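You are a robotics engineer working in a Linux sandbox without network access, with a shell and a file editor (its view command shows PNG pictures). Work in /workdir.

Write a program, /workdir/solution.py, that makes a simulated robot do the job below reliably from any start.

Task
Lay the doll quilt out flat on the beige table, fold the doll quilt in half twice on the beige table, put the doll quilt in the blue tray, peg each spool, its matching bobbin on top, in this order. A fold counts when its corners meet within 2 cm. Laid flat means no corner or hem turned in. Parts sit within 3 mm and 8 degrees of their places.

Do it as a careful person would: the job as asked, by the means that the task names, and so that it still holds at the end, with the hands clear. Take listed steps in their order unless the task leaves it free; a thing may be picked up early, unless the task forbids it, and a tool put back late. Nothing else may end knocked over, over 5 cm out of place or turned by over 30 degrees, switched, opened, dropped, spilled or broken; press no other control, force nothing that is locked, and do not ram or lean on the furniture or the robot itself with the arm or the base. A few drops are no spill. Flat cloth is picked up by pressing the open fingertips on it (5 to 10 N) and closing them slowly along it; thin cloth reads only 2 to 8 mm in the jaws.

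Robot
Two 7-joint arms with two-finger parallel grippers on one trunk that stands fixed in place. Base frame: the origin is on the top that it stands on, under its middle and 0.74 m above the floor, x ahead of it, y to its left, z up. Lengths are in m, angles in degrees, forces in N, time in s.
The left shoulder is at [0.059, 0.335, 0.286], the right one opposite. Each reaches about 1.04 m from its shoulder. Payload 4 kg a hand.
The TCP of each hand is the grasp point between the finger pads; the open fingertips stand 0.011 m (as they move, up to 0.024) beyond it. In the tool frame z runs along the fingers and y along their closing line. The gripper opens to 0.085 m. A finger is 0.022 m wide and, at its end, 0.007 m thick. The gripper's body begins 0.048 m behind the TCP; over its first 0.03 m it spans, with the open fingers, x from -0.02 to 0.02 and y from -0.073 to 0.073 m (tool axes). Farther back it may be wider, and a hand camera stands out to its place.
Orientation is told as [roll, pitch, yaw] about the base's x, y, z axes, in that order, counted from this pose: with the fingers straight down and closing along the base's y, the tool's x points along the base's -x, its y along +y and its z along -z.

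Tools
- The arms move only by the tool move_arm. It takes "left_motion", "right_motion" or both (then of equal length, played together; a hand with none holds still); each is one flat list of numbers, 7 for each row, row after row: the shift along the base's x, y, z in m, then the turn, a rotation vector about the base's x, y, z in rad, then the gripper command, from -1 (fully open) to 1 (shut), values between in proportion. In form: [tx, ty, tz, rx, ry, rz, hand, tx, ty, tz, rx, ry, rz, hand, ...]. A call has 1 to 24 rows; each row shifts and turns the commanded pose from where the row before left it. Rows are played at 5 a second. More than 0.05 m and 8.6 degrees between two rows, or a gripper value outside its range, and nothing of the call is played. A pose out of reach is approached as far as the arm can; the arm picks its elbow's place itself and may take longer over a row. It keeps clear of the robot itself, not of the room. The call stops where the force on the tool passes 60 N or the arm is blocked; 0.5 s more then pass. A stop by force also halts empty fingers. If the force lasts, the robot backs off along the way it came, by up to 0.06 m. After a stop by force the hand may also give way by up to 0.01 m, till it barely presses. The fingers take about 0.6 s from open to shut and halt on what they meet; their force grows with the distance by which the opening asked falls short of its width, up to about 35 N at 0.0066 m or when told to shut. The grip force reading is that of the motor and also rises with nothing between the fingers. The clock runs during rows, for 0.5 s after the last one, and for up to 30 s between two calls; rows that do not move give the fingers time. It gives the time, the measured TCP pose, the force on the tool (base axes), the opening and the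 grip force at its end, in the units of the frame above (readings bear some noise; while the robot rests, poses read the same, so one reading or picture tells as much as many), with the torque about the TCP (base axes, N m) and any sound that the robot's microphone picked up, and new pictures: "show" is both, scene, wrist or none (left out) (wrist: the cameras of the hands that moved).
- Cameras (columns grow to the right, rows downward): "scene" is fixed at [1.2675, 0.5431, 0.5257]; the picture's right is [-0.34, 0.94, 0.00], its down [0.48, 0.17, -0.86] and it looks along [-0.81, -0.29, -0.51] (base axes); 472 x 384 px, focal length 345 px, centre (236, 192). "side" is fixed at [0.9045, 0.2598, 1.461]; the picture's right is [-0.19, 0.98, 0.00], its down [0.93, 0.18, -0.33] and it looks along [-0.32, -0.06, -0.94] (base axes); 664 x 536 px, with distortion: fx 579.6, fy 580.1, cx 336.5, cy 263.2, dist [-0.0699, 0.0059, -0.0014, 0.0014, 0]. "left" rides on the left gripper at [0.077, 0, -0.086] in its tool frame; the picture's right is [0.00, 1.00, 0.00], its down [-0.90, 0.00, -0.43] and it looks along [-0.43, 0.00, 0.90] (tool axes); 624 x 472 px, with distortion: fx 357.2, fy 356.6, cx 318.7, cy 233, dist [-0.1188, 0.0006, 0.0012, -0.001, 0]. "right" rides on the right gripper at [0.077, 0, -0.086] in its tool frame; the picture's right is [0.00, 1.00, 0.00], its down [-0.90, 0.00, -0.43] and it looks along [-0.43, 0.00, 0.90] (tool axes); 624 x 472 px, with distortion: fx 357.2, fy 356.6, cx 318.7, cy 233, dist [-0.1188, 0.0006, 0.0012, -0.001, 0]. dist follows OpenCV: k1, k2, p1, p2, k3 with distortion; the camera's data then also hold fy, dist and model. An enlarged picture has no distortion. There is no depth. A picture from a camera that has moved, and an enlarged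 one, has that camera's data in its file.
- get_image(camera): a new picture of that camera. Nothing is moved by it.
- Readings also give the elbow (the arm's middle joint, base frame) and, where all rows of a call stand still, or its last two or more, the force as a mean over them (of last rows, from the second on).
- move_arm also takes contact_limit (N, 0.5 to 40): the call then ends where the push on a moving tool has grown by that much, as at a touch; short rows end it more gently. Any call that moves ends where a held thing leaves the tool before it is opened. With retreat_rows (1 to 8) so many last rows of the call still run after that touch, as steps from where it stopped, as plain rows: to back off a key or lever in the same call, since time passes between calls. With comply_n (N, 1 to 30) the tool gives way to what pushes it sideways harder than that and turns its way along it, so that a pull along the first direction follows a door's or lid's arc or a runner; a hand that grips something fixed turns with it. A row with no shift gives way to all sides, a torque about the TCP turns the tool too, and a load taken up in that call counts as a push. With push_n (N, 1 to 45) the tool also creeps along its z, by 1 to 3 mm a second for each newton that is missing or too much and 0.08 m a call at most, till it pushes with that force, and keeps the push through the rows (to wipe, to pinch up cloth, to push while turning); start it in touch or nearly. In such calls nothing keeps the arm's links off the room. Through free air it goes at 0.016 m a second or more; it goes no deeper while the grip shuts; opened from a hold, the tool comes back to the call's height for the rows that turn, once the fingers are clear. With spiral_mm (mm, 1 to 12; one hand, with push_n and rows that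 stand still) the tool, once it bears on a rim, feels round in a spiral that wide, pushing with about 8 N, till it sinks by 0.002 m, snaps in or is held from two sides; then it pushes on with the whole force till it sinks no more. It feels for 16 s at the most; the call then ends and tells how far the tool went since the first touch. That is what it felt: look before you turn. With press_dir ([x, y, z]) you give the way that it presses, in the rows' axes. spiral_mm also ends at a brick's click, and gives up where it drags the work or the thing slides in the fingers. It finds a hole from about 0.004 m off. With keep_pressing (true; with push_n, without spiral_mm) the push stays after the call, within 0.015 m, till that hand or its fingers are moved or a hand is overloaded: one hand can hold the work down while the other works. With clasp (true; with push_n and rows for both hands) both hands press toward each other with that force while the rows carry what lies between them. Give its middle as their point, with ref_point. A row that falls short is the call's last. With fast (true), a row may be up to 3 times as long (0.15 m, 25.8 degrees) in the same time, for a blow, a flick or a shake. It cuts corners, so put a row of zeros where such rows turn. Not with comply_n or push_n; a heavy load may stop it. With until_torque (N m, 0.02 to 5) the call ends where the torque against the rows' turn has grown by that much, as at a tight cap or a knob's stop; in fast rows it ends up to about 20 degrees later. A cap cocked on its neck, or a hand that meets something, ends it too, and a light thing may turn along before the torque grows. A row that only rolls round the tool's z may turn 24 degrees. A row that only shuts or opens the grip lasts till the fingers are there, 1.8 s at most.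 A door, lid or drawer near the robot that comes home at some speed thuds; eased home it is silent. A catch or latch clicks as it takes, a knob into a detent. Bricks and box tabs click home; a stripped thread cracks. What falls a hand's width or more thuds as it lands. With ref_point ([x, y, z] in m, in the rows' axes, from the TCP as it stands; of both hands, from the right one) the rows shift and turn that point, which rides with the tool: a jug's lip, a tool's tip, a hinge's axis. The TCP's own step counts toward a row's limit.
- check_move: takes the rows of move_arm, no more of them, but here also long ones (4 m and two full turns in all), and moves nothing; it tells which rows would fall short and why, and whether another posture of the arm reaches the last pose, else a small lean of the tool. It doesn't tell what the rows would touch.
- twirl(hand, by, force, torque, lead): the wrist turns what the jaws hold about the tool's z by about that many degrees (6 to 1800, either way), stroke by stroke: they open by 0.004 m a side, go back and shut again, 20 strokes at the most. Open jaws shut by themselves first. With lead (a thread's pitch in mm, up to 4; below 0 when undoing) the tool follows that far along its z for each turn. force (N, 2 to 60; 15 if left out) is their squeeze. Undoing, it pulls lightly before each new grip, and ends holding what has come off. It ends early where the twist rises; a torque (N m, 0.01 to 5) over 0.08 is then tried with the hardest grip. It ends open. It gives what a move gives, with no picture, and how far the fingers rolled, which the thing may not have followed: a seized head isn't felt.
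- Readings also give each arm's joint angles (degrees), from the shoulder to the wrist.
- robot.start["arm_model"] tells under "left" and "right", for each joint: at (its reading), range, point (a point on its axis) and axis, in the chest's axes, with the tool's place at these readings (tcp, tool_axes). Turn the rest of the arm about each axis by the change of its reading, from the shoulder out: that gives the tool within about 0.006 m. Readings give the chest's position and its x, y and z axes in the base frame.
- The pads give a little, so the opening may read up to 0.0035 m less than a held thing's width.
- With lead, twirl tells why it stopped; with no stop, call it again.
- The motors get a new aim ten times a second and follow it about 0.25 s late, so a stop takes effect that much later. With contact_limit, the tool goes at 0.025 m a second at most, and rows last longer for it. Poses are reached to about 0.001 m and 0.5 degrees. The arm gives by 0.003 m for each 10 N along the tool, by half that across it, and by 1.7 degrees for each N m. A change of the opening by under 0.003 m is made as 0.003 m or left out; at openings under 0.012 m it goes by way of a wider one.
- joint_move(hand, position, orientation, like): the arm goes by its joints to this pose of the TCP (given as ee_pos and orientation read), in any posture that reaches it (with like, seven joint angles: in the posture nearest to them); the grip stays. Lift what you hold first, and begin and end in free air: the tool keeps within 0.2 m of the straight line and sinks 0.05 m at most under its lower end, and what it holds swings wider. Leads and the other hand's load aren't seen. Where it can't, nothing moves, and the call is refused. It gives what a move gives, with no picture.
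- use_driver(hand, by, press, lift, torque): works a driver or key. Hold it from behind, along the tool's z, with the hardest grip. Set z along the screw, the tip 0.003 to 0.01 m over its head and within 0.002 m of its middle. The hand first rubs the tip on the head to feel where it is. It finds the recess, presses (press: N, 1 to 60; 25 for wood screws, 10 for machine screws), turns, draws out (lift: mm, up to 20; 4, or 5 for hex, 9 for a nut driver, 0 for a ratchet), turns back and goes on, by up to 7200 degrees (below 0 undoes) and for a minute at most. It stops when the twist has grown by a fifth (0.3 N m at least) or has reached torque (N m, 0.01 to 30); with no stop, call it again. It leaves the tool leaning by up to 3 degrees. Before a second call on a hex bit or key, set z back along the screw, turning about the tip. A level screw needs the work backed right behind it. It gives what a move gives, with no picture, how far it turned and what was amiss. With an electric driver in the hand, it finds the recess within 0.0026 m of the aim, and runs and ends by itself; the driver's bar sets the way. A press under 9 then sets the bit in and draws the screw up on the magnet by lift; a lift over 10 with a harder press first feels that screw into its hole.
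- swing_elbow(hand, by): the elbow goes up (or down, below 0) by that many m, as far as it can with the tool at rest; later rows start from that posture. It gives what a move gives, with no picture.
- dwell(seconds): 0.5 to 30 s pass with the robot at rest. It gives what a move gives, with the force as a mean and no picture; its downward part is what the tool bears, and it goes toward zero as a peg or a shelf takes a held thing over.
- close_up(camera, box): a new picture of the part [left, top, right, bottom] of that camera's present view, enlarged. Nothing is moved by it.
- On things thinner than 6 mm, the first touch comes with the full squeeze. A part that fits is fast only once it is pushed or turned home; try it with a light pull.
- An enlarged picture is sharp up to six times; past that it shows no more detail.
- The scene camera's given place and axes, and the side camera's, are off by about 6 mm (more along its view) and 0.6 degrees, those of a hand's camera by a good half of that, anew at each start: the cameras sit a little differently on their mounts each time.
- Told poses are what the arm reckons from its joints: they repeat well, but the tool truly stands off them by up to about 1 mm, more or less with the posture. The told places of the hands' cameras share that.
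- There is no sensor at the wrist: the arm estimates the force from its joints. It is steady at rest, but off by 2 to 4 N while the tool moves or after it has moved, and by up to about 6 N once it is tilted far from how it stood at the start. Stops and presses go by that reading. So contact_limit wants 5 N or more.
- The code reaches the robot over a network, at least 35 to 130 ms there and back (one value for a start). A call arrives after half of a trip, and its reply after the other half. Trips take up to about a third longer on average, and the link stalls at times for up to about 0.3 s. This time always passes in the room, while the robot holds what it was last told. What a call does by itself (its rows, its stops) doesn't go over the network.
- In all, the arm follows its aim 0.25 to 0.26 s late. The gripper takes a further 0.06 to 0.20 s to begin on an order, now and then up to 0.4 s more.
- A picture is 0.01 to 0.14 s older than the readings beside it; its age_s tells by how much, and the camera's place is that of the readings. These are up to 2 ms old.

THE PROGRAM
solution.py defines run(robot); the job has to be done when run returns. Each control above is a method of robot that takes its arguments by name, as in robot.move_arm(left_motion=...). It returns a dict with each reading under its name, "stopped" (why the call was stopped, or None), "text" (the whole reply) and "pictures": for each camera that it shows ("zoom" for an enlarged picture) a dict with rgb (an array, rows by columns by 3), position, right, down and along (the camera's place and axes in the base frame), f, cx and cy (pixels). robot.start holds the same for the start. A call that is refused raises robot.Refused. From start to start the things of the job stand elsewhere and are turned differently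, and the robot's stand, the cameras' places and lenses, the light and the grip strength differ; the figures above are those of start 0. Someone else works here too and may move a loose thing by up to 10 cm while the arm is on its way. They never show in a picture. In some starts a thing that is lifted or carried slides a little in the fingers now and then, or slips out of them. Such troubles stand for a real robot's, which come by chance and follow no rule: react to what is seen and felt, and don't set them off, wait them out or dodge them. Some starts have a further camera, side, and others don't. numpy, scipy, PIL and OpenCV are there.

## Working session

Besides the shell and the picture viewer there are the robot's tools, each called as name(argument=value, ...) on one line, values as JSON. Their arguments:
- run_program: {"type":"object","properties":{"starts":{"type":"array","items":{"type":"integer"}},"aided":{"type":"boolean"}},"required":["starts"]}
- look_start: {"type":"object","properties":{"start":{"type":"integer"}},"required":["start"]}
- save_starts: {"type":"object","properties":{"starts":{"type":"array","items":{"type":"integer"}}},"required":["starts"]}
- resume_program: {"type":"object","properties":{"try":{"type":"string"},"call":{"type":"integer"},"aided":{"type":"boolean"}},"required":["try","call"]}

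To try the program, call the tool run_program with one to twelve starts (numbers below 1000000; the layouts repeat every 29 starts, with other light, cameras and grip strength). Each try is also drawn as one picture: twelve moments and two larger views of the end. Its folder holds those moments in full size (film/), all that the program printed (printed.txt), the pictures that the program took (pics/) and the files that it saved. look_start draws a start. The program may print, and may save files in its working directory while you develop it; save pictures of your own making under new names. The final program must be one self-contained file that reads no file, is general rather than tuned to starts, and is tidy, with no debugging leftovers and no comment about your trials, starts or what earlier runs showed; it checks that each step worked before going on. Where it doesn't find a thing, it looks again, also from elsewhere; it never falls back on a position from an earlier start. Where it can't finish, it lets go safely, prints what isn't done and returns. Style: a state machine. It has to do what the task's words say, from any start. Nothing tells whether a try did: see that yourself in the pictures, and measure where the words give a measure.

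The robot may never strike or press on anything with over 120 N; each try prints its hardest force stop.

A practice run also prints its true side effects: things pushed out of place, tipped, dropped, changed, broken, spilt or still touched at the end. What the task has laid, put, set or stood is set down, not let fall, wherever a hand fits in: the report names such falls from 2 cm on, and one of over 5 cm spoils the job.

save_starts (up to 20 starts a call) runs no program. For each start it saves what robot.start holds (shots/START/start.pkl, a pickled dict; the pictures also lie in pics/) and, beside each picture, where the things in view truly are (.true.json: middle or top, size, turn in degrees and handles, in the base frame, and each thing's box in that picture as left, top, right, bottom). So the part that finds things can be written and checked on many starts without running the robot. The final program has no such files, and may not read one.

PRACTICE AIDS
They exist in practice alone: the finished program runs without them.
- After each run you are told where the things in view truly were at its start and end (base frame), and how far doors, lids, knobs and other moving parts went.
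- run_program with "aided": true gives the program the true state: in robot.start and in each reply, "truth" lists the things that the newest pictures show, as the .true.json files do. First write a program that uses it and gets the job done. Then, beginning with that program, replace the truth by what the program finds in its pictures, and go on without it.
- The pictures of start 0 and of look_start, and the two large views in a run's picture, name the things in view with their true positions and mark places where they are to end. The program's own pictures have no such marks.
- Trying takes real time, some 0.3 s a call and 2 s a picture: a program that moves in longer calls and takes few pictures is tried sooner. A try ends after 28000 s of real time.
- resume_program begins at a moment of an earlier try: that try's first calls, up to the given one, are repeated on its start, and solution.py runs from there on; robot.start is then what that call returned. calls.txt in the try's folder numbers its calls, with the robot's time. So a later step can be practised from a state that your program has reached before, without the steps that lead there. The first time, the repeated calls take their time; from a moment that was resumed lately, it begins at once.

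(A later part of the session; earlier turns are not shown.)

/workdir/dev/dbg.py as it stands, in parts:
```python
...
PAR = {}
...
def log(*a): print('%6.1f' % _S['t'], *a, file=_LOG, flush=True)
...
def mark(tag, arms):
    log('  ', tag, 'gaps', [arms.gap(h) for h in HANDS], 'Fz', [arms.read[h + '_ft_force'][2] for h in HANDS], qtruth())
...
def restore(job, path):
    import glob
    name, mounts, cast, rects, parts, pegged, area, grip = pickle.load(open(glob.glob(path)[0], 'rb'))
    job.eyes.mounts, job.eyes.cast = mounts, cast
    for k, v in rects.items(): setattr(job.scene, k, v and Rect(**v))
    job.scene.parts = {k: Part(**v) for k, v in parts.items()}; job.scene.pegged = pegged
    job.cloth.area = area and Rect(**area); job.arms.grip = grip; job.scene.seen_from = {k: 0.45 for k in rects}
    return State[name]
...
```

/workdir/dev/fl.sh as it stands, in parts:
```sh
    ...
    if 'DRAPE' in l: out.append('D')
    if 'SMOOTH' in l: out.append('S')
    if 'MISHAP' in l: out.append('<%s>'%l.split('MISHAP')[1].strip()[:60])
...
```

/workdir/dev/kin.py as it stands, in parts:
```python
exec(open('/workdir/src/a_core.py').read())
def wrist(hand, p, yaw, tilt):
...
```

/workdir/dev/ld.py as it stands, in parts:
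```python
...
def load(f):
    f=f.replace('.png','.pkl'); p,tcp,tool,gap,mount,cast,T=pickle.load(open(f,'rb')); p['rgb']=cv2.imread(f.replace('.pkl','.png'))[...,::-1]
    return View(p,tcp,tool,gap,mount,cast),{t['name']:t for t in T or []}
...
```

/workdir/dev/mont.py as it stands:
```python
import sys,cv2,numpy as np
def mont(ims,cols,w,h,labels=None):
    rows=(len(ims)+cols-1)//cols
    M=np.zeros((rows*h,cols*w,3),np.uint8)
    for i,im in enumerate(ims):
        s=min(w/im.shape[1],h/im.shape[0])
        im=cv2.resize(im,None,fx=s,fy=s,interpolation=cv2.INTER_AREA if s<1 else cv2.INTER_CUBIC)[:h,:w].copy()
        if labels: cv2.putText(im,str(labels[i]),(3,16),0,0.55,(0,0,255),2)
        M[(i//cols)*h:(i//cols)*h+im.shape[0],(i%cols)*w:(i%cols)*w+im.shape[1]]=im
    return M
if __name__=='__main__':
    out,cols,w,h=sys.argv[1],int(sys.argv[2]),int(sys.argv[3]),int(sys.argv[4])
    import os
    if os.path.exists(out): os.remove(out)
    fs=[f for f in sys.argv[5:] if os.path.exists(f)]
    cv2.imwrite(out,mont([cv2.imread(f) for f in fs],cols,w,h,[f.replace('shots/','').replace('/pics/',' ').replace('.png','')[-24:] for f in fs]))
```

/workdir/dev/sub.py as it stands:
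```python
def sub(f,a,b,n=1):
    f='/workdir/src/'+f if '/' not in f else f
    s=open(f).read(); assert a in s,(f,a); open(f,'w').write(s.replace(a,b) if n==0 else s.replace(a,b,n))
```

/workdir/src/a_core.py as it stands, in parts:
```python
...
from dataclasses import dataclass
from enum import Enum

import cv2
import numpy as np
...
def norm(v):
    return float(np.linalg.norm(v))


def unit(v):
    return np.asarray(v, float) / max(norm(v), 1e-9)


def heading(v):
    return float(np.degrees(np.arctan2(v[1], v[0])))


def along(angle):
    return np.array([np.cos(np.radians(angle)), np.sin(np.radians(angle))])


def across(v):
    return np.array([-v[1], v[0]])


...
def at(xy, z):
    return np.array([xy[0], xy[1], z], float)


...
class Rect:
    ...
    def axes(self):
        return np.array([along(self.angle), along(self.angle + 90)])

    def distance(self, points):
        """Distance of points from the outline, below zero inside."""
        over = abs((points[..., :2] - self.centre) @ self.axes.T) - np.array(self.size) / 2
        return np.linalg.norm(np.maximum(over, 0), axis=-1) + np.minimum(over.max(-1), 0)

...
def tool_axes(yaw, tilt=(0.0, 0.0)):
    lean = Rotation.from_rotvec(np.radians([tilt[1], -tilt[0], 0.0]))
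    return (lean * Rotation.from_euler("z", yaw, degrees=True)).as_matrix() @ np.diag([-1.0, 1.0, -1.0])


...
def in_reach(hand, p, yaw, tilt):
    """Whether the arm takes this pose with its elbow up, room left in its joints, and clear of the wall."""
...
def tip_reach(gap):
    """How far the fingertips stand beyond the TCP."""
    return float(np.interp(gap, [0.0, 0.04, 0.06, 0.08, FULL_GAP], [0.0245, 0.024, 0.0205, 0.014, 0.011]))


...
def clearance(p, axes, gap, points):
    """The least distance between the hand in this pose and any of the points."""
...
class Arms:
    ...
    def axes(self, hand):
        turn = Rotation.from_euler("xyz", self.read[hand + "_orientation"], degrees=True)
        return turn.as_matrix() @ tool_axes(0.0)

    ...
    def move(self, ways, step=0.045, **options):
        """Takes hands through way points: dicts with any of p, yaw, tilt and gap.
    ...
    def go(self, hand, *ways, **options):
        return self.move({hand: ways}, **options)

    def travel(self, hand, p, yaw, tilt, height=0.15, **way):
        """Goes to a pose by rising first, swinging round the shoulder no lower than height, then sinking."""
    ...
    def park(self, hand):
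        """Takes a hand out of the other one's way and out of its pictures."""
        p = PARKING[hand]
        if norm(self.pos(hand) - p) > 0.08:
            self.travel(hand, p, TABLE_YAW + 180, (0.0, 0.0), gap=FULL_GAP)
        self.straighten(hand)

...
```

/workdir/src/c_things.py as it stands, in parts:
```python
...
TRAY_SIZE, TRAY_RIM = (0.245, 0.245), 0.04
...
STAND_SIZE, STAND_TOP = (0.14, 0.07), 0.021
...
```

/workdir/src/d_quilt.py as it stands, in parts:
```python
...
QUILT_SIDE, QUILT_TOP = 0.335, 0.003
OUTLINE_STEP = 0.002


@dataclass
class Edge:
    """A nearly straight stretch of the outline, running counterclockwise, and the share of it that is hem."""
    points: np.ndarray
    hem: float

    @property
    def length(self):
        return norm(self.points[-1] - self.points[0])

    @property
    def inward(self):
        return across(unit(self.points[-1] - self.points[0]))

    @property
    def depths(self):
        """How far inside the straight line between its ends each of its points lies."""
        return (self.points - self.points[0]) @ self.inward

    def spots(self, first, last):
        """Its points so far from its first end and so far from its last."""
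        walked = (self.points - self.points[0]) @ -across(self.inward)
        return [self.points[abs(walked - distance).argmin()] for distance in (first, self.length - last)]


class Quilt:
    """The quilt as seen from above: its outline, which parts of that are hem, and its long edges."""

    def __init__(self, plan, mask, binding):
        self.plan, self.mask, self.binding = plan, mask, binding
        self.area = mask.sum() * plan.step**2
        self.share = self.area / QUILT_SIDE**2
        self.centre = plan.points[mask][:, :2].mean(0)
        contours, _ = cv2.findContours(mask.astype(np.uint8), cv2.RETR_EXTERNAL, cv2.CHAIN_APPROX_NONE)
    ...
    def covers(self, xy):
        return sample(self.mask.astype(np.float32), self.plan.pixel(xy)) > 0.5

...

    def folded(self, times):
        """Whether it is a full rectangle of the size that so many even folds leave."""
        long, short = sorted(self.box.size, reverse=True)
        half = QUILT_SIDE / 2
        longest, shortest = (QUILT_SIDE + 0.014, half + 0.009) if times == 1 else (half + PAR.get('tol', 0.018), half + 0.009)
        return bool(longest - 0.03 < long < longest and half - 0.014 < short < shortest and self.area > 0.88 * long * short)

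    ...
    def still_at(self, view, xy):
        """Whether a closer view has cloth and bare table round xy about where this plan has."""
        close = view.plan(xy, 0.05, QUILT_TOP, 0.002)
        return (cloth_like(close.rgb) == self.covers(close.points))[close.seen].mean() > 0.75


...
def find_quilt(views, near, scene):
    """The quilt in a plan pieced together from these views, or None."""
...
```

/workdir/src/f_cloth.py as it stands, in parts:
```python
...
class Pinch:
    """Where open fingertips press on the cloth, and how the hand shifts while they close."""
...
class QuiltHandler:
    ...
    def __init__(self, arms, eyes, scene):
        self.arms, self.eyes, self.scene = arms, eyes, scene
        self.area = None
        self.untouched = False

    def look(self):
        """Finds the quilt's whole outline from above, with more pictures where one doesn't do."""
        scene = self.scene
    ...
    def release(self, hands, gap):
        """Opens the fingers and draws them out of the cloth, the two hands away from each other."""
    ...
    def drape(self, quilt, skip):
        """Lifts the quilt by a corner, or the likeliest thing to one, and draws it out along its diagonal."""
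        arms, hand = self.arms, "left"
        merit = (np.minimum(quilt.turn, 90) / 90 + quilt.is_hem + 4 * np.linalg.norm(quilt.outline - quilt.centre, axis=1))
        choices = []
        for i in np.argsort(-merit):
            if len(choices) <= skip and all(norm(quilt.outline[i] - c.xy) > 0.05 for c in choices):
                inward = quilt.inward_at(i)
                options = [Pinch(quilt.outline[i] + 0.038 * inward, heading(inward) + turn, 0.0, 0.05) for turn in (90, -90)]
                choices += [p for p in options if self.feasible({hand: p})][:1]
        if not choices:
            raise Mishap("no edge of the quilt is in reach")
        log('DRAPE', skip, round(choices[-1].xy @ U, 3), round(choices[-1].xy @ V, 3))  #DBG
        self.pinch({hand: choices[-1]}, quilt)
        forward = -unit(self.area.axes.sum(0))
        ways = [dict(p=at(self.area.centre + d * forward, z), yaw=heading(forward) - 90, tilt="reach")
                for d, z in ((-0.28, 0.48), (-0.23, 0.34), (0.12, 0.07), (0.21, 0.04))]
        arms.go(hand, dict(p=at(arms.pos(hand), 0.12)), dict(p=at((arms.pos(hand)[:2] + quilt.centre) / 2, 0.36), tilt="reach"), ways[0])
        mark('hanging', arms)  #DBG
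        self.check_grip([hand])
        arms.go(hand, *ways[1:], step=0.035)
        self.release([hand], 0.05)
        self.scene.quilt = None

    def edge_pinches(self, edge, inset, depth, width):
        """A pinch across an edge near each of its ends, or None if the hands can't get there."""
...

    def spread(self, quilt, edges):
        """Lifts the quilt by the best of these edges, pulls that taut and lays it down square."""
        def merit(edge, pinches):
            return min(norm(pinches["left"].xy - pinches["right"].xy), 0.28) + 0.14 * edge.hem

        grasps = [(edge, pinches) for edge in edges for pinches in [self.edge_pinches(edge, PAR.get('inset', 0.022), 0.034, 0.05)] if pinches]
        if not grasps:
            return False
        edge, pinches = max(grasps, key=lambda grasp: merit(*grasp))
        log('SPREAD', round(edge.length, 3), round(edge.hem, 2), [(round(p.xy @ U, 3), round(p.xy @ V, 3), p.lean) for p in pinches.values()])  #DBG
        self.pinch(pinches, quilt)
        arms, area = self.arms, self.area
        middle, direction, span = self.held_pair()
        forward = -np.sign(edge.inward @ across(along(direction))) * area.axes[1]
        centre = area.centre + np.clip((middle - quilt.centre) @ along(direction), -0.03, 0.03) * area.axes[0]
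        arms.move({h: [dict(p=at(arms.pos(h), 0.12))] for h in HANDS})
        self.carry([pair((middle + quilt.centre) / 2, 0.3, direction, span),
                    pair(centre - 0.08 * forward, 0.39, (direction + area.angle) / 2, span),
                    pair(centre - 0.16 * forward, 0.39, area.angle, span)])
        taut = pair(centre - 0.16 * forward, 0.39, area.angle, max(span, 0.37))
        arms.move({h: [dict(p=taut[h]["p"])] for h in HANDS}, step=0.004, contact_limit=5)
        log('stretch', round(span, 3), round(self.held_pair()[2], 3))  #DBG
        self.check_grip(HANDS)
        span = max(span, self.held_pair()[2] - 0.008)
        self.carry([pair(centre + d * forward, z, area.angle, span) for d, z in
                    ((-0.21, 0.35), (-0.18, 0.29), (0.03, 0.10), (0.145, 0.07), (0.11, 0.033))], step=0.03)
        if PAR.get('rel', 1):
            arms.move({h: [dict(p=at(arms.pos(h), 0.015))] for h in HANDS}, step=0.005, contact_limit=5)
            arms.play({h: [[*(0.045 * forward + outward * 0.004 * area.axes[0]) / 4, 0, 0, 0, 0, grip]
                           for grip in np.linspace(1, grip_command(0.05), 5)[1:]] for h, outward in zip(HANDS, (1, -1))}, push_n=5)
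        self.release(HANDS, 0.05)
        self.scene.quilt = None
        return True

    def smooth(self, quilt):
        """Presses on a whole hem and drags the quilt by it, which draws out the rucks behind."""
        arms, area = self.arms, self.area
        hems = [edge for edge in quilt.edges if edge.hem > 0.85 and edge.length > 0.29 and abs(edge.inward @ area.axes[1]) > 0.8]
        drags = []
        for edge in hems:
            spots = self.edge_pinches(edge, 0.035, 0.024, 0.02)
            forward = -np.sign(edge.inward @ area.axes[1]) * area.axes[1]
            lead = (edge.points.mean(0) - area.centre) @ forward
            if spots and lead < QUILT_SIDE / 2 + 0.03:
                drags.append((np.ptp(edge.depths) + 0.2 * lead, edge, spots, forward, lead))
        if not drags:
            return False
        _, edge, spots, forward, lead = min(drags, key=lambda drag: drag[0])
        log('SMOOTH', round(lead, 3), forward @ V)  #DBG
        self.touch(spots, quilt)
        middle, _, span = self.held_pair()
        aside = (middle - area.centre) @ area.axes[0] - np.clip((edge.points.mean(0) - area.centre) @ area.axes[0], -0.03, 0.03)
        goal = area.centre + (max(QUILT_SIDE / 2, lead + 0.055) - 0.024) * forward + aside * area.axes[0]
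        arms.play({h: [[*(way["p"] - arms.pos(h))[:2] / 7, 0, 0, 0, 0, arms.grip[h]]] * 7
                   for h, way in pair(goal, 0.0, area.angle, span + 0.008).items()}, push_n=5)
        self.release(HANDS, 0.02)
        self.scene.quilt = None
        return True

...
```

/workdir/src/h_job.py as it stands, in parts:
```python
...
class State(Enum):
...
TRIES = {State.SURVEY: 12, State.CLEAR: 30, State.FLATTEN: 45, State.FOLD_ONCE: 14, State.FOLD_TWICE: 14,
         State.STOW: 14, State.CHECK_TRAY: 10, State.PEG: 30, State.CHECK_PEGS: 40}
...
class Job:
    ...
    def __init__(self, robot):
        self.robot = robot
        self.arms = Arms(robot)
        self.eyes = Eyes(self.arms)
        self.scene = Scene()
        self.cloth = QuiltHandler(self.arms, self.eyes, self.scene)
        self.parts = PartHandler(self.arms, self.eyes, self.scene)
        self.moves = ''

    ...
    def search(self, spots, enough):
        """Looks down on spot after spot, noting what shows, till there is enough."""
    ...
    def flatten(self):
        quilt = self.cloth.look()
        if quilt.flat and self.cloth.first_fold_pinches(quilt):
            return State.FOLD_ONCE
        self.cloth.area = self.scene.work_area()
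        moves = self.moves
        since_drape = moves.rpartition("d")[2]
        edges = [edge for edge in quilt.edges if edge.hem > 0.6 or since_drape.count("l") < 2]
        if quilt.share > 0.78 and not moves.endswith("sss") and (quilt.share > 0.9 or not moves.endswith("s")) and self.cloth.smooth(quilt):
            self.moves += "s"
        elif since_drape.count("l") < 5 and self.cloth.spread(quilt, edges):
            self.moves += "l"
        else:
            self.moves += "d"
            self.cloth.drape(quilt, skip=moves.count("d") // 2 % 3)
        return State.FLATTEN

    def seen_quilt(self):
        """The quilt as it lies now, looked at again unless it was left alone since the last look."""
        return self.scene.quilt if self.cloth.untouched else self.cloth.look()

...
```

View /tmp/m1.png

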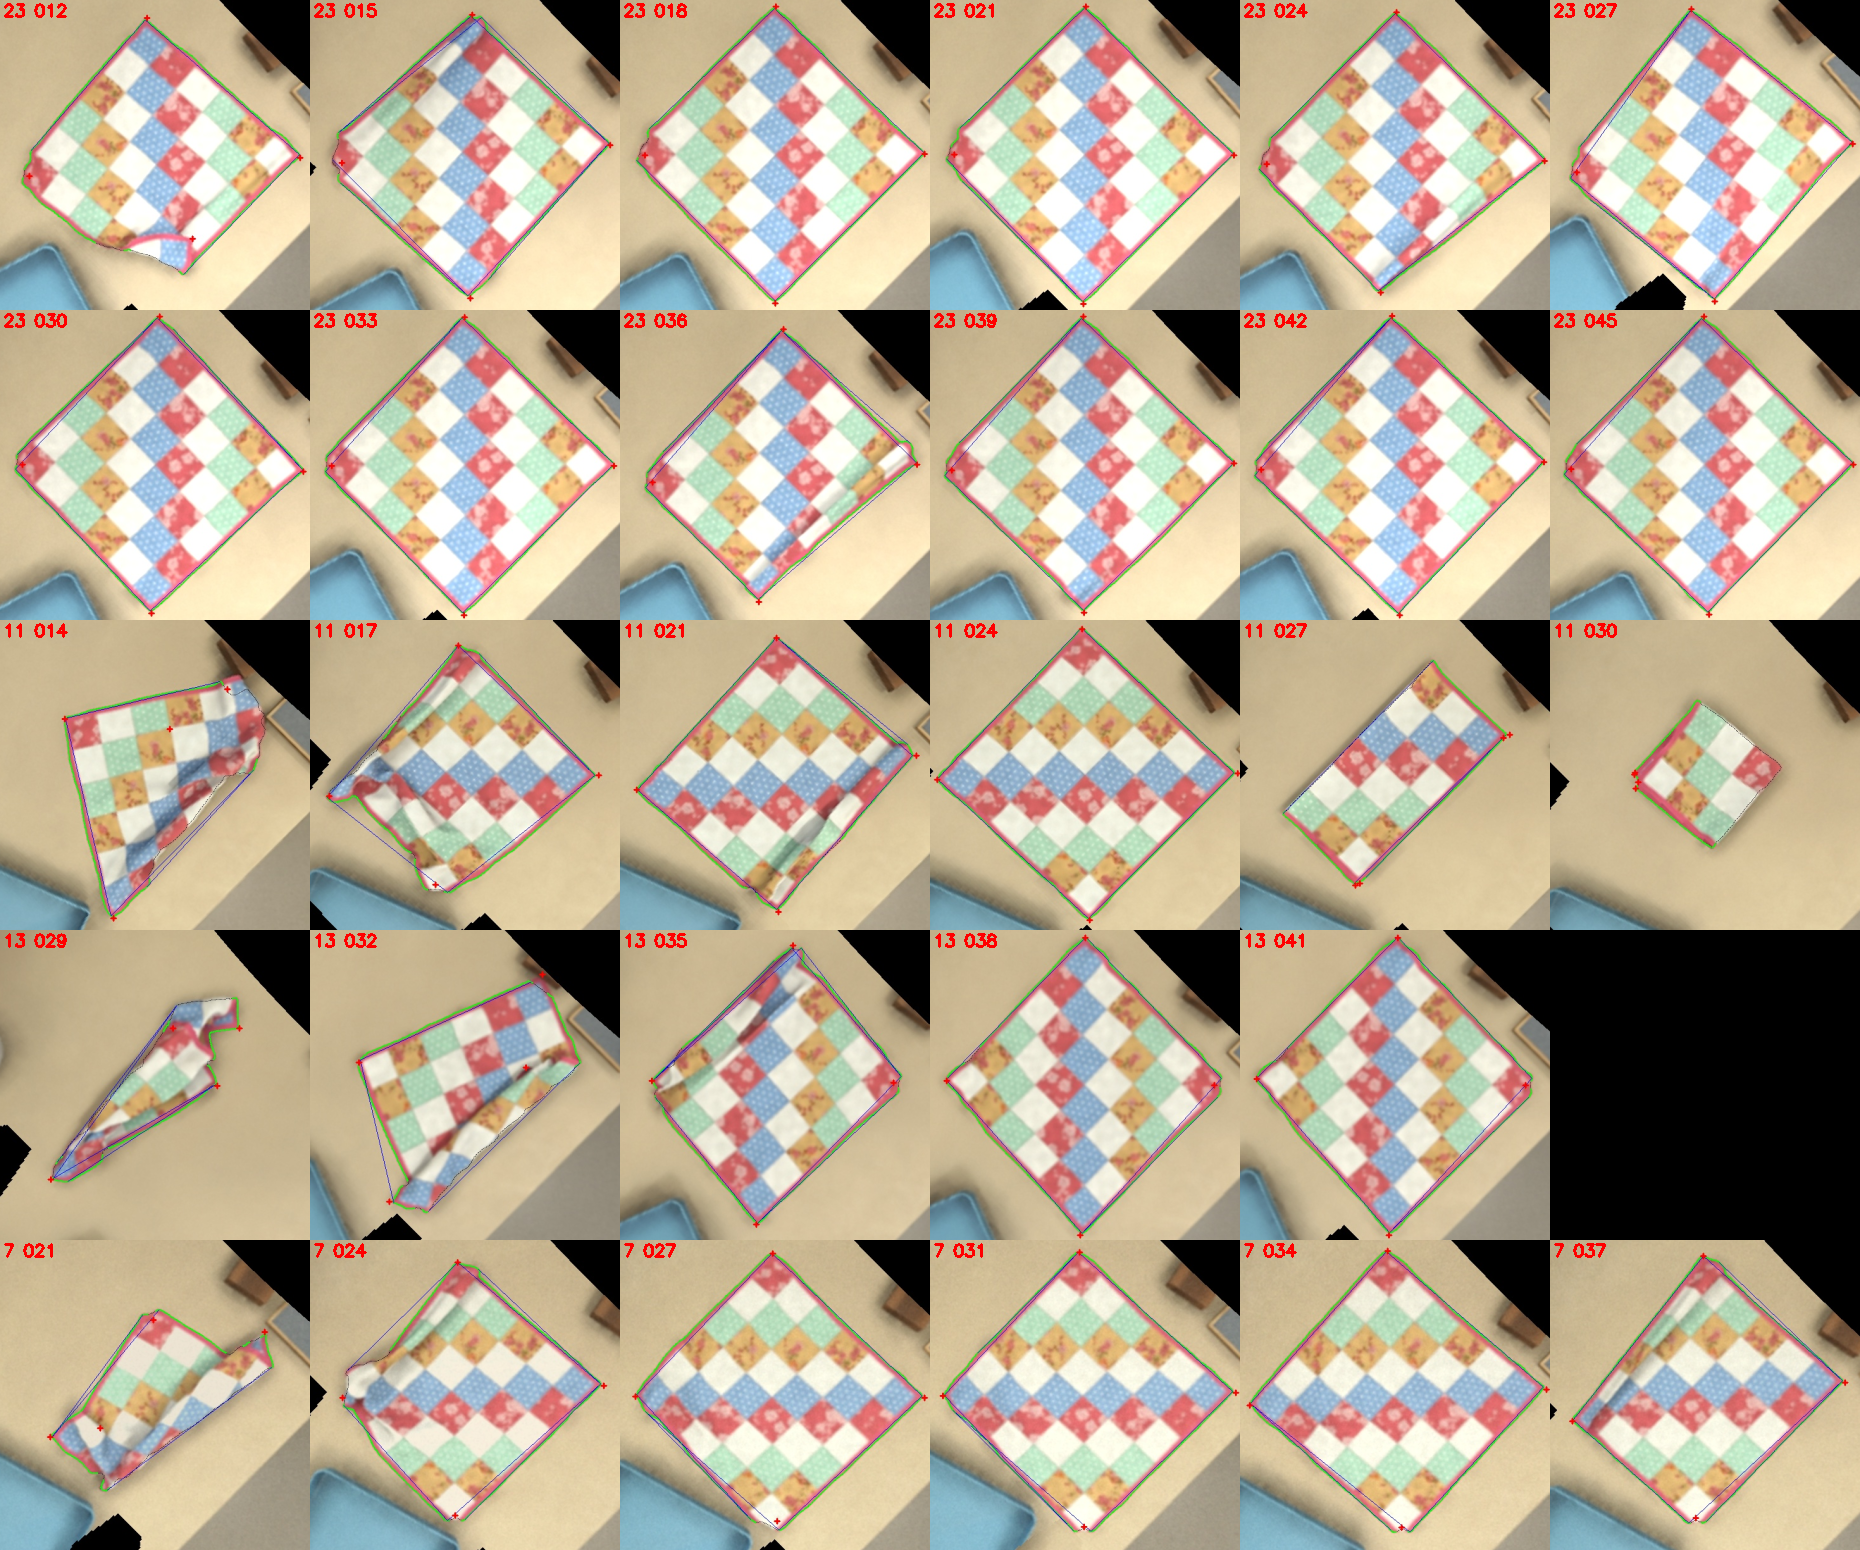

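```bash
cd /workdir; cat > dev/t_cn.py <<'E'
import re,sys,ast,numpy as np,glob
for d in sys.argv[1:]:
    L=open('runs/%s/log.txt'%d).read().split('\n'); out=[]; Q=None
    for i,l in enumerate(L):
        m=re.search(r'Q (\[.*?\]) open',l)
        if m: Q=np.array(ast.literal_eval(m.group(1)),float)
        m=re.search(r'DRAPE \d (\S+) (\S+)',l)
        if m:
            p=np.array([float(m.group(1)),float(m.group(2))])*1000; dd=np.linalg.norm(Q[:,:2]-p,axis=1); out.append('D%d(%d)'%(dd.argmin(),dd.min()))
        if 'SPREAD' in l:
            n=[float(x) for x in re.findall(r'float64\((\S+?)\)',l)]; s=''
            for p in (n[0:2],n[3:5]):
                dd=np.linalg.norm(Q[:,:2]-np.array(p)*1000,axis=1); s+='%d(%d)'%(dd.argmin(),dd.min())
            out.append('L'+s)
        if 'quilt area' in l and Q is not None:
            sh=float(l.split('area')[1].split()[0])
            if sh>0.92:
                out.append('[%.2f diag %d %d sides %s z %s]'%(sh,np.linalg.norm(Q[0]-Q[2]),np.linalg.norm(Q[1]-Q[3]),[int(np.linalg.norm(Q[k]-Q[(k+1)%4])) for k in range(4)],Q[:,2].astype(int).tolist()))
    print(d,' '.join(out),'\n')
E
python3 dev/t_cn.py 028_start23 028_start13 028_start7 027_start3 028_start11 028_start1 028_start18 027_start0 027_start13 027_start5 027_start9 027_start26
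```

```text
028_start23 D3(37) L1(33)2(33) L0(42)3(56) [0.93 diag 447 424 sides [299, 327, 295, 311] z [1, 9, 1, 1]] [0.98 diag 469 442 sides [331, 334, 311, 313] z [1, 9, 1, 1]] [0.98 diag 470 442 sides [332, 334, 311, 313] z [1, 9, 1, 1]] L1(41)2(41) [0.94 diag 444 439 sides [332, 332, 271, 315] z [1, 9, 1, 1]] [0.96 diag 463 439 sides [332, 331, 298, 315] z [1, 8, 1, 1]] [0.98 diag 469 444 sides [334, 328, 310, 319] z [1, 8, 1, 1]] [0.99 diag 470 446 sides [333, 335, 315, 315] z [1, 8, 1, 1]] L1(41)2(41) [0.98 diag 468 446 sides [332, 335, 307, 319] z [1, 9, 1, 1]] [0.99 diag 473 447 sides [333, 332, 318, 318] z [1, 9, 1, 1]] [0.98 diag 471 445 sides [332, 328, 317, 319] z [1, 9, 1, 1]] L1(39)2(45) 

028_start13 D2(30) L3(40)2(27) L0(43)1(40) L2(66)0(39) L2(51)3(19) L2(44)1(23) L2(42)1(21) D2(40) L3(15)2(22) L1(41)2(30) L0(56)1(36) [0.95 diag 470 423 sides [315, 323, 317, 309] z [10, 13, 1, 1]] [0.95 diag 470 425 sides [316, 324, 320, 308] z [10, 13, 1, 1]] 

028_start7 D0(38) D2(38) L1(5)2(37) L0(36)1(93) L0(42)1(46) L3(16)1(39) [0.94 diag 456 423 sides [304, 298, 313, 331] z [1, 1, 1, 1]] [0.95 diag 463 434 sides [320, 304, 313, 332] z [1, 1, 1, 1]] [0.97 diag 469 438 sides [316, 307, 327, 333] z [1, 1, 4, 1]] L3(38)2(38) [0.98 diag 470 442 sides [320, 306, 332, 333] z [1, 1, 1, 1]] 

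027_start3 D3(41) L0(37)3(100) L0(20)3(73) D0(35) L3(38)0(51) L3(37)2(34) L3(29)2(41) L3(31)2(38) 

028_start11 D3(43) L1(95)3(19) L3(36)2(56) L0(43)1(29) [0.98 diag 475 460 sides [330, 328, 330, 335] z [1, 1, 1, 8]] D1(31) D0(39) D1(73) D1(88) D1(72) D1(73) D3(17) D3(16) 

028_start1 D1(41) D2(41) L0(43)2(46) L0(38)3(52) L1(35)2(50) L0(41)3(42) L1(41)0(35) [0.97 diag 467 466 sides [326, 335, 335, 325] z [4, 1, 2, 7]] D1(118) L3(22)0(41) L2(28)0(44) D0(41) L2(46)0(37) 

028_start18 D3(43) D3(42) L2(39)3(50) L1(26)0(44) L2(43)3(40) L2(43)3(40) L1(33)0(42) [0.95 diag 452 465 sides [327, 326, 337, 308] z [1, 10, 1, 3]] [0.97 diag 459 468 sides [332, 329, 333, 316] z [1, 10, 1, 3]] [0.99 diag 471 468 sides [328, 332, 338, 332] z [1, 10, 1, 3]] D1(137) D2(79) D1(35) 

027_start0 D3(40) L1(36)2(23) [0.93 diag 401 461 sides [334, 242, 316, 337] z [1, 1, 1, 7]] L0(43)3(42) [0.93 diag 430 463 sides [305, 325, 305, 328] z [1, 1, 1, 10]] [0.97 diag 451 464 sides [331, 328, 304, 331] z [1, 1, 1, 9]] [0.98 diag 468 467 sides [334, 324, 331, 335] z [1, 1, 1, 6]] L0(36)3(36) 

027_start13 D2(31) L3(43)2(10) L0(34)1(30) L3(43)2(37) [0.95 diag 464 386 sides [331, 326, 264, 293] z [7, 1, 9, 1]] [0.96 diag 463 387 sides [333, 325, 263, 293] z [7, 1, 9, 1]] L0(39)1(40) [0.95 diag 446 464 sides [327, 328, 334, 299] z [1, 1, 2, 5]] [0.98 diag 470 463 sides [329, 328, 334, 330] z [1, 1, 2, 4]] 

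027_start5 D3(41) L0(26)3(23) L1(37)2(41) L0(40)3(75) [0.96 diag 469 453 sides [331, 332, 332, 310] z [6, 9, 3, 3]] [0.98 diag 470 463 sides [328, 334, 333, 326] z [6, 9, 2, 5]] L0(37)3(32) L0(38)2(24) D1(33) 

027_start9 D2(40) L0(39)3(47) L0(11)2(32) L1(39)2(47) [0.94 diag 461 435 sides [320, 299, 321, 329] z [1, 3, 8, 2]] [0.96 diag 461 453 sides [328, 314, 320, 331] z [1, 6, 8, 2]] L1(35)3(39) L0(16)3(22) D1(16) 

027_start26 D3(39) L0(42)3(60) L2(42)3(51) [0.92 diag 456 452 sides [328, 330, 298, 328] z [1, 1, 1, 1]] [0.96 diag 461 456 sides [332, 329, 305, 332] z [1, 1, 1, 1]] L1(40)0(45) L2(37)3(38) [0.93 diag 443 445 sides [333, 302, 330, 290] z [1, 1, 1, 1]] 
```

```bash
cd /workdir; cat dev/lq.py dev/ld.py dev/t_q2.py dev/sub.py; ls runs/028_start23 | head -20
```

```text
exec(open('dev/ld.py').read())
def old(f):
    p,T,l=pickle.load(open(f,'rb')); h=min(HANDS,key=lambda h:norm(np.array(l[h+'_ee_pos'])-p['position']))
    R=Rotation.from_euler('xyz',l[h+'_orientation'],degrees=True).as_matrix()@tool_axes(0)
    v=View(p,np.array(l[h+'_ee_pos']),R,l[h+'_finger_gap'],np.zeros(3),None)
    if v.gap>0.084: v.mount=fit_mount(v)
    return v,{t['name']:t for t in T or []}
class S0:
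    def __init__(s,T):
        s.r=[(Rect(np.array(T[n]['centre'][:2]),T[n]['yaw'],sz),z) for n,sz,z in(('peg stand',STAND_SIZE,.021),('blue tray',TRAY_SIZE,.04)) if n in T]
    def shows_things(s,view,pts,rgb):
        m=np.zeros(len(pts),bool)
        for r,z in s.r: m|=r.distance(pts)<0.012
        return m
def draw(q,T=None):
    P=q.plan; im=np.ascontiguousarray(P.rgb[...,::-1].clip(0,255).astype(np.uint8))
    px=lambda p:tuple(np.round(P.pixel(p)).astype(int).tolist())
    for p in q.outline: cv2.circle(im,px(p),1,(0,0,0),-1)
    for i,h in enumerate(q.hems):
        for p in h.points: cv2.circle(im,px(p),1,[(0,255,0),(255,255,0),(0,255,255)][i%3],-1)
    for i in q.corners: cv2.circle(im,px(q.outline[i]),7,(255,0,0),2)
    if T and 'doll quilt' in T:
        for c in T['doll quilt']['own_corners']: cv2.drawMarker(im,px(np.array(c)),(0,0,255),0,9,2)
    c=np.array(px(q.centre)).clip(240,im.shape[0]-240)
    return im[c[1]-240:c[1]+240,c[0]-240:c[0]+240][::-1]
import pickle,glob,sys,time
PAR={}
def log(*a): pass
def true_rect(*a): pass
def keep(*a): pass
for f in sorted(glob.glob('/workdir/src/*.py')): exec(compile(open(f).read(),f,'exec'))
def load(f):
    f=f.replace('.png','.pkl'); p,tcp,tool,gap,mount,cast,T=pickle.load(open(f,'rb')); p['rgb']=cv2.imread(f.replace('.pkl','.png'))[...,::-1]
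    return View(p,tcp,tool,gap,mount,cast),{t['name']:t for t in T or []}
sys.path.insert(0,'/workdir/dev')
from mont import mont
exec(open('dev/lq.py').read())
np.set_printoptions(linewidth=200,suppress=True)
for f in sys.argv[1:]:
    v,T=old(f); c=np.array(T['doll quilt']['centre'][:2]); q=find_quilt([v],c,S0(T))
    rgb=cv2.GaussianBlur(q.plan.rgb,(0,0),1.0)
    prof=np.array([sample(rgb,q.plan.pixel(q.outline+d*q.inward)) for d in np.arange(-3,12)*0.001])
    h,s,val=hsv(prof); h=wrap(h)
    print(f); print(' h med',np.median(h,1).round(0)); print(' h 90 ',np.percentile(h,90,axis=1).round(0)); print(' s med',np.median(s,1).round(2)); print(' min hue pct',np.percentile(np.where(s>0.3,h,99)[3:11].min(0),[1,5,25,50,75,95,99]).round(1))
def sub(f,a,b,n=1):
    f='/workdir/src/'+f if '/' not in f else f
    s=open(f).read(); assert a in s,(f,a); open(f,'w').write(s.replace(a,b) if n==0 else s.replace(a,b,n))
calls.txt
film
film.png
log.txt
pics
printed.txt
q007.jpg
q009.jpg
q012.jpg
q015.jpg
q018.jpg
q021.jpg
q024.jpg
q027.jpg
q030.jpg
q033.jpg
q036.jpg
q039.jpg
q042.jpg
q045.jpg
```

```bash
cd /workdir; cp -r src bak/src_050; cat > /tmp/p.py <<'E'
exec(open('dev/sub.py').read())
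s=open('src/d_quilt.py').read()
a=s.index("    @property\n    def flat(self):"); b=s.index("    def folded(self, times):")
s=s[:a]+'''    @property
    def corners(self):
        """Where its sides, drawn on straight, meet near each corner of its box; counterclockwise."""
        box, corners = self.box, []
        for signs in np.array([[1, 1], [-1, 1], [-1, -1], [1, -1]]):
            inset = np.array(box.size) / 2 - signs * ((self.outline - box.centre) @ box.axes.T)
            sides = [inset[(inset[:, k] < 0.03) & (abs(inset[:, 1 - k] - 0.06) < 0.022), k] for k in (0, 1)]
            inset = [np.median(side) if len(side) else 0.03 for side in sides]
            corners.append(box.centre + signs * (np.array(box.size) / 2 - inset) @ box.axes)
        return np.array(corners)

    @property
    def corner_gaps(self):
        """By how much the cloth falls short of each corner."""
        return np.where(self.covers(self.corners), 0.0, cKDTree(self.outline).query(self.corners)[0])

    @property
    def spread_out(self):
        """Whether all four hems lie out at their full length."""
        sides = np.linalg.norm(self.corners - np.roll(self.corners, 1, 0), axis=1)
        return bool(sides.min() > QUILT_SIDE - 0.013 and self.is_hem.mean() > 0.93 and self.share > 0.945)

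    @property
    def flat(self):
        return self.spread_out and self.corner_gaps.max() < CORNER_GAP

'''+s[b:]
s=s.replace("OUTLINE_STEP = 0.002\n","OUTLINE_STEP = 0.002\nCORNER_GAP = 0.008\n")
open('src/d_quilt.py','w').write(s)
E
python3 /tmp/p.py; cat > dev/t_cg.py <<'E'
exec(open('dev/ld.py').read())
np.set_printoptions(linewidth=200,suppress=True)
class S0:
    def __init__(s,T):
        s.r=[(Rect(np.array(T[n]['centre'][:2]),T[n]['yaw'],sz),z) for n,sz,z in(('peg stand',STAND_SIZE,.021),('blue tray',TRAY_SIZE,.04)) if n in T]
    def shows_things(s,view,pts,rgb):
        m=np.zeros(len(pts),bool)
        for r,z in s.r: m|=r.distance(pts)<0.012
        return m
def quilts(d,least=0.9):
    import re
    L=open('runs/%s/log.txt'%d).read().split('\n'); last=None
    for l in L:
        m=re.search(r'pic (v\d+_\w+)',l)
        if m: last=m.group(1)
        m=re.search(r'quilt area (\S+)',l)
        if m and float(m.group(1))>least:
            v,T=load('runs/%s/%s.pkl'%(d,last)); c=np.array(T['doll quilt']['centre'][:2]); q=find_quilt([v],c,S0(T))
            if q is not None and not len(q.hidden): yield last,q,T
if __name__=='__main__':
  for d in sys.argv[1:]:
    for name,q,T in quilts(d):
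        C=q.corners; t=np.array(T['doll quilt']['own_corners']); i=[np.linalg.norm(t[:,:2]-c,axis=1).argmin() for c in C]
        print(d,name[:4],'%.3f hem %.2f'%(q.share,q.is_hem.mean()),'gaps',(q.corner_gaps*1e3).round(0),'true',(np.linalg.norm(t[i,:2]-C,axis=1)*1e3).round(0),'z',(t[i,2]*1e3).round(0),'sides',(np.linalg.norm(C-np.roll(C,1,0),axis=1)*1e3).round(0),'shear %.0f'%((norm(C[0]-C[2])-norm(C[1]-C[3]))*1e3),q.flat)
E
python3 dev/t_cg.py 028_start23 028_start13 028_start7 028_start11 028_start1 028_start18 027_start0 027_start13 027_start5 027_start9 027_start26
```

```text
028_start23 v015 0.931 hem 0.95 gaps [ 7. 25.  7.  2.] true [ 6. 40.  5.  1.] z [1. 1. 1. 9.] sides [306. 334. 327. 332.] shear -7 False
028_start23 v018 0.985 hem 0.97 gaps [ 4. 19.  4.  0.] true [ 3. 29.  1.  2.] z [1. 1. 1. 9.] sides [333. 332. 332. 332.] shear 1 False
028_start23 v021 0.986 hem 0.99 gaps [ 4. 19.  4.  0.] true [ 3. 29.  1.  2.] z [1. 1. 1. 9.] sides [332. 332. 333. 333.] shear 1 False
028_start23 v024 0.935 hem 0.97 gaps [ 4. 20. 10.  1.] true [ 2. 29.  7.  8.] z [1. 1. 1. 9.] sides [327. 335. 301. 335.] shear -17 False
028_start23 v027 0.965 hem 0.99 gaps [ 4. 20.  5.  3.] true [ 2. 29.  2.  9.] z [1. 1. 1. 8.] sides [326. 334. 321. 335.] shear -1 False
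028_start23 v030 0.983 hem 0.99 gaps [ 4. 17.  4.  1.] true [ 1. 26.  0.  6.] z [1. 1. 1. 8.] sides [330. 334. 332. 333.] shear 1 False
028_start23 v033 0.989 hem 0.99 gaps [ 4. 17.  3.  0.] true [ 2. 25.  2.  4.] z [1. 1. 1. 8.] sides [330. 332. 334. 335.] shear 1 False
028_start23 v039 0.985 hem 0.99 gaps [ 4. 17.  3.  0.] true [ 1. 26.  4.  2.] z [1. 1. 1. 9.] sides [333. 335. 328. 332.] shear -6 False
028_start23 v042 0.991 hem 0.99 gaps [ 4. 18.  1.  0.] true [ 1. 25.  5.  2.] z [1. 1. 1. 9.] sides [333. 334. 332. 334.] shear -2 False
028_start23 v045 0.984 hem 0.99 gaps [ 4. 17.  1.  0.] true [ 1. 25.  5.  3.] z [1. 1. 1. 9.] sides [331. 335. 332. 330.] shear -3 False
028_start13 v038 0.949 hem 0.96 gaps [ 2.  7.  1. 17.] true [ 4.  8.  8. 25.] z [10. 13.  1.  1.] sides [329. 321. 324. 329.] shear 13 False
028_start13 v041 0.955 hem 0.97 gaps [ 4.  8.  1. 16.] true [ 5.  8.  7. 24.] z [10. 13.  1.  1.] sides [330. 322. 325. 331.] shear 12 False
028_start7 v027 0.940 hem 0.97 gaps [ 6.  9. 19.  0.] true [ 6.  9. 31.  4.] z [1. 1. 1. 1.] sides [330. 319. 322. 329.] shear -1 False
028_start7 v034 0.969 hem 0.98 gaps [ 6.  5. 17.  1.] true [ 6.  5. 21.  5.] z [1. 4. 1. 1.] sides [334. 329. 329. 329.] shear -5 False
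028_start7 v040 0.976 hem 0.98 gaps [ 3.  5. 16.  1.] true [ 4.  4. 21.  4.] z [1. 1. 1. 1.] sides [333. 331. 326. 333.] shear -3 False
028_start11 v024 0.976 hem 1.00 gaps [2. 2. 4. 0.] true [3. 4. 2. 6.] z [8. 1. 1. 1.] sides [332. 331. 330. 327.] shear -5 True
028_start18 v027 0.949 hem 0.99 gaps [0. 7. 2. 2.] true [3. 4. 2. 4.] z [10.  1.  3.  1.] sides [325. 330. 312. 331.] shear 13 False
028_start18 v030 0.967 hem 1.00 gaps [0. 7. 2. 2.] true [3. 4. 2. 3.] z [10.  1.  3.  1.] sides [329. 334. 321. 329.] shear 10 False
028_start18 v033 0.990 hem 1.00 gaps [0. 4. 4. 1.] true [3. 1. 4. 3.] z [10.  1.  3.  1.] sides [331. 331. 334. 332.] shear 2 True
027_start0 v017 0.918 hem 0.90 gaps [ 0.  5. 29.  6.] true [ 4.  5. 76.  8.] z [1. 7. 1. 1.] sides [330. 331. 321. 303.] shear -25 False
027_start0 v028 0.928 hem 0.80 gaps [0. 2. 7. 4.] true [ 6.  1. 16.  5.] z [ 1. 10.  1.  1.] sides [304. 334. 320. 330.] shear -22 False
027_start13 v018 0.954 hem 0.94 gaps [31.  5.  4.  0.] true [68.  3.  1.  2.] z [1. 9. 1. 7.] sides [329. 314. 329. 330.] shear -10 False
027_start13 v021 0.957 hem 0.94 gaps [31.  5.  5.  0.] true [68.  4.  2.  2.] z [1. 9. 1. 7.] sides [328. 315. 330. 332.] shear -11 False
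027_start13 v027 0.952 hem 0.86 gaps [4. 4. 5. 0.] true [ 5.  1.  4. 11.] z [5. 2. 1. 1.] sides [314. 330. 332. 329.] shear 9 False
027_start13 v030 0.978 hem 1.00 gaps [3. 4. 5. 4.] true [5. 0. 4. 2.] z [4. 2. 1. 1.] sides [332. 330. 332. 330.] shear -4 True
027_start5 v019 0.964 hem 0.94 gaps [ 2. 12.  0.  2.] true [ 3. 15.  4.  4.] z [6. 3. 3. 9.] sides [332. 327. 322. 334.] shear 10 False
027_start5 v022 0.981 hem 1.00 gaps [3. 4. 0. 1.] true [3. 1. 5. 4.] z [6. 5. 2. 9.] sides [331. 329. 332. 333.] shear 1 True
027_start26 v018 0.921 hem 0.84 gaps [4. 3. 5. 4.] true [ 2.  4. 31.  5.] z [1. 1. 1. 1.] sides [328. 327. 303. 326.] shear -3 False
```

```bash
cd /workdir; cat > /tmp/p.py <<'E'
exec(open('dev/sub.py').read())
sub('d_quilt.py','CORNER_GAP = 0.008','CORNER_GAP = 0.011')
sub('d_quilt.py','[close.seen].mean() > 0.75','[close.seen].mean() > 0.6')
s=open('src/f_cloth.py').read()
s=s.replace('''                options = [Pinch(quilt.outline[i] + 0.038 * inward, heading(inward) + turn, 0.0, 0.05) for turn in (90, -90)]
''','''                options = [Pinch(quilt.outline[i] + 0.05 * inward, heading(inward) + turn, 0.0, 0.05) for turn in (0, 180)]
''')
s=s.replace('''        self.release([hand], 0.05)
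        self.scene.quilt = None
''','''        self.release([hand], 0.05)
        self.scene.quilt, self.drawn = None, forward
        return True
''')
s=s.replace("        self.untouched = False\n\n","        self.untouched = False\n        self.drawn = np.zeros(2)\n\n",1)
a=s.index("    def spread(self, quilt, edges):"); b=s.index("        grasps = [(edge, pinches)")
s=s[:a]+'''    def spread(self, quilt, edges, turn_over=False):
        """Lifts the quilt by the best of these edges, pulls that taut and lays it down square.

        The best is a long hem that trailed when the quilt was last laid down.
        """
        def merit(edge, pinches):
            return min(norm(pinches["left"].xy - pinches["right"].xy), 0.28) + 0.14 * edge.hem + 0.03 * edge.inward @ self.drawn

'''+s[b:]
s=s.replace("PAR.get('inset', 0.022)","0.024")
s=s.replace("forward = -np.sign(edge.inward @ across(along(direction))) * area.axes[1]","forward = np.sign(edge.inward @ across(along(direction))) * (1 if turn_over else -1) * area.axes[1]")
s=s.replace("        if PAR.get('rel', 1):\n","        if not turn_over:\n")
s=s.replace('''        self.release(HANDS, 0.05)
        self.scene.quilt = None
        return True

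    def smooth''','''        self.release(HANDS, 0.05)
        self.scene.quilt, self.drawn = None, forward
        return True

    def wipe_out(self, quilt):
        """Slides a fingertip, just clear of the cloth, under a corner that is turned over and out past it."""
        arms, gap = self.arms, PAR.get('wgap', 0.04)
        corner = quilt.corners[quilt.corner_gaps.argmax()]
        outward = unit(corner - quilt.centre)
        tilt, obstacles = PAR.get('wlean', 20) * outward, self.scene.obstacles(cloth=False)
        for hand, side in ((hand, side) for hand in HANDS for side in (1, -1)):
            yaw = heading(outward) + 90 * side
            axes = tool_axes(yaw, tilt)
            heel = axes @ [0, side * (gap / 2 + 0.007), tip_reach(gap)]
            path = [at(corner + d * outward, z) - heel for d, z in ((-0.06, 0.02), (-0.06, 0.003), (-0.01, 0.003), (-0.01, 0.08))]
            if all(in_reach(hand, p, yaw, tilt) and clearance(p, axes, gap, obstacles) > 0.004 for p in path):
                log('WIPE', hand, side, quilt.corner_gaps.round(3))  #DBG
                self.untouched = False
                arms.park(HANDS[hand == "left"])
                arms.travel(hand, path[0], yaw, tilt, gap=gap)
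                arms.go(hand, *[dict(p=p) for p in path[1:3]], step=0.005)
                mark('wiped', arms)  #DBG
                arms.go(hand, dict(p=path[3]))
                return True
        return False

    def smooth''')
s=s.replace("max(QUILT_SIDE / 2, lead + 0.055)","max(QUILT_SIDE / 2, lead + np.clip(0.5 * (1 - quilt.share), 0.045, 0.09))")
open('src/f_cloth.py','w').write(s)

s=open('src/h_job.py').read()
a=s.index("        moves = self.moves\n"); b=s.index("    def seen_quilt(self):")
s=s[:a]+'''        for name, move in self.flattening_moves(quilt):
            self.moves.append(name)
            if move():
                break
        return State.FLATTEN

    def since(self, *names):
        """The flattening moves tried since the last one of these names."""
        return list(takewhile(lambda name: name not in names, reversed(self.moves)))

    def flattening_moves(self, quilt):
        """The moves that could help, the gentlest first; those that were just tried in vain are left out."""
        cloth = self.cloth
        lying = self.since("spread", "turn over", "drape")
        lifts = self.since("drape").count("spread")
        hems = [edge for edge in quilt.edges if edge.hem > 0.6]
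        if quilt.share > 0.92 and "smooth" in lying and quilt.corner_gaps.max() > CORNER_GAP:
            if lying.count("wipe") < 1 + (len(lying) > 2):
                yield "wipe", lambda: cloth.wipe_out(quilt)
            if quilt.corner_gaps.max() < 0.025 and quilt.is_hem.mean() > 0.93:
                yield "turn over", lambda: cloth.spread(quilt, hems, turn_over=True)
        if self.moves[-1:] != ["turn over"] and lying.count("smooth") < np.searchsorted([0.74, 0.88, 0.92], quilt.share):
            yield "smooth", lambda: cloth.smooth(quilt)
        if lifts < (8 if quilt.share > 0.6 else 4):
            yield "spread", lambda: cloth.spread(quilt, quilt.edges if lifts < 2 else hems)
        yield "drape", lambda: cloth.drape(quilt, skip=self.moves.count("drape") // 2 % 3)

'''+s[b:]
s=s.replace("self.moves = ''","self.moves = []")
open('src/h_job.py','w').write(s)
sub('a_core.py','from enum import Enum\n','from enum import Enum\nfrom itertools import takewhile\n')
E
python3 /tmp/p.py
cat > dev/x6.py <<'E'

def run(robot):
    def setup(job):
        restore(job, '/workdir/runs/028_start23/state_072.pkl'); job.moves = ['spread', 'smooth', 'wipe', 'wipe']
    TRIES[State.FLATTEN] = 6
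    PAR.update(stop=lambda st: st is State.FOLD_ONCE)
    go(robot, State.FLATTEN, setup)
E
dev/build.sh x6; sed -i "s/if 'SMOOTH' in l: out.append('S')/if 'SMOOTH' in l: out.append('S')\n    if 'WIPE' in l: out.append('W')/" dev/fl.sh
```

```text
(no output)
```

resume_program(try="028_start23", call=72, aided=true)

```text
start 23: the program ran to its end; ended at 306 s after 73 calls; force stops 0; side effects: none; picture: runs/051_start23/film.png
truly, at the start (base frame, m): doll quilt middle [0.528, 0.452, 0.019], its own corners [[0.562, 0.46, 0.001], [0.578, 0.383, 0.001], [0.394, 0.448, 0.001], [0.484, 0.609, 0.001]], 31% lying open; beige table top [0.172, 0.082, 0.0], turned 45.0 degrees; basket top [0.254, -0.142, 0.004], turned 28.0 degrees; peg stand middle [0.678, 0.351, 0.042], turned 36.0 degrees; teal quilting spool middle [0.473, 0.231, 0.022], turned -85.0 degrees; teal bobbin middle [0.759, 0.156, 0.01], turned 28.0 degrees; orange quilting spool middle [0.789, 0.306, 0.03], turned 41.0 degrees; orange bobbin middle [0.793, 0.238, 0.014], turned 41.0 degrees; blue tray middle [0.254, -0.142, 0.02], turned 28.0 degrees
truly, at the end (base frame, m): doll quilt middle [0.418, 0.2, 0.001], its own corners [[0.653, 0.199, 0.001], [0.419, 0.435, 0.001], [0.18, 0.198, 0.001], [0.415, -0.008, 0.017]], 100% lying open; beige table top [0.172, 0.082, 0.0], turned 45.0 degrees; basket top [0.254, -0.142, 0.004], turned 28.0 degrees; peg stand middle [0.678, 0.351, 0.042], turned 36.0 degrees; teal quilting spool middle [0.359, 0.709, 0.022], turned -21.0 degrees; teal bobbin middle [0.759, 0.156, 0.01], turned 28.0 degrees; orange quilting spool middle [0.789, 0.306, 0.03], turned 41.0 degrees; orange bobbin middle [0.793, 0.238, 0.014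], turned 41.0 degrees; blue tray middle [0.254, -0.142, 0.02], turned 28.0 degrees
Not done: lay the quilt out flat; fold the quilt in half; fold the quilt in half again; put the quilt in the tray; see that the quilt lies folded in the tray; peg the spools and bobbins; see that the spools and bobbins sit on their pegs
```

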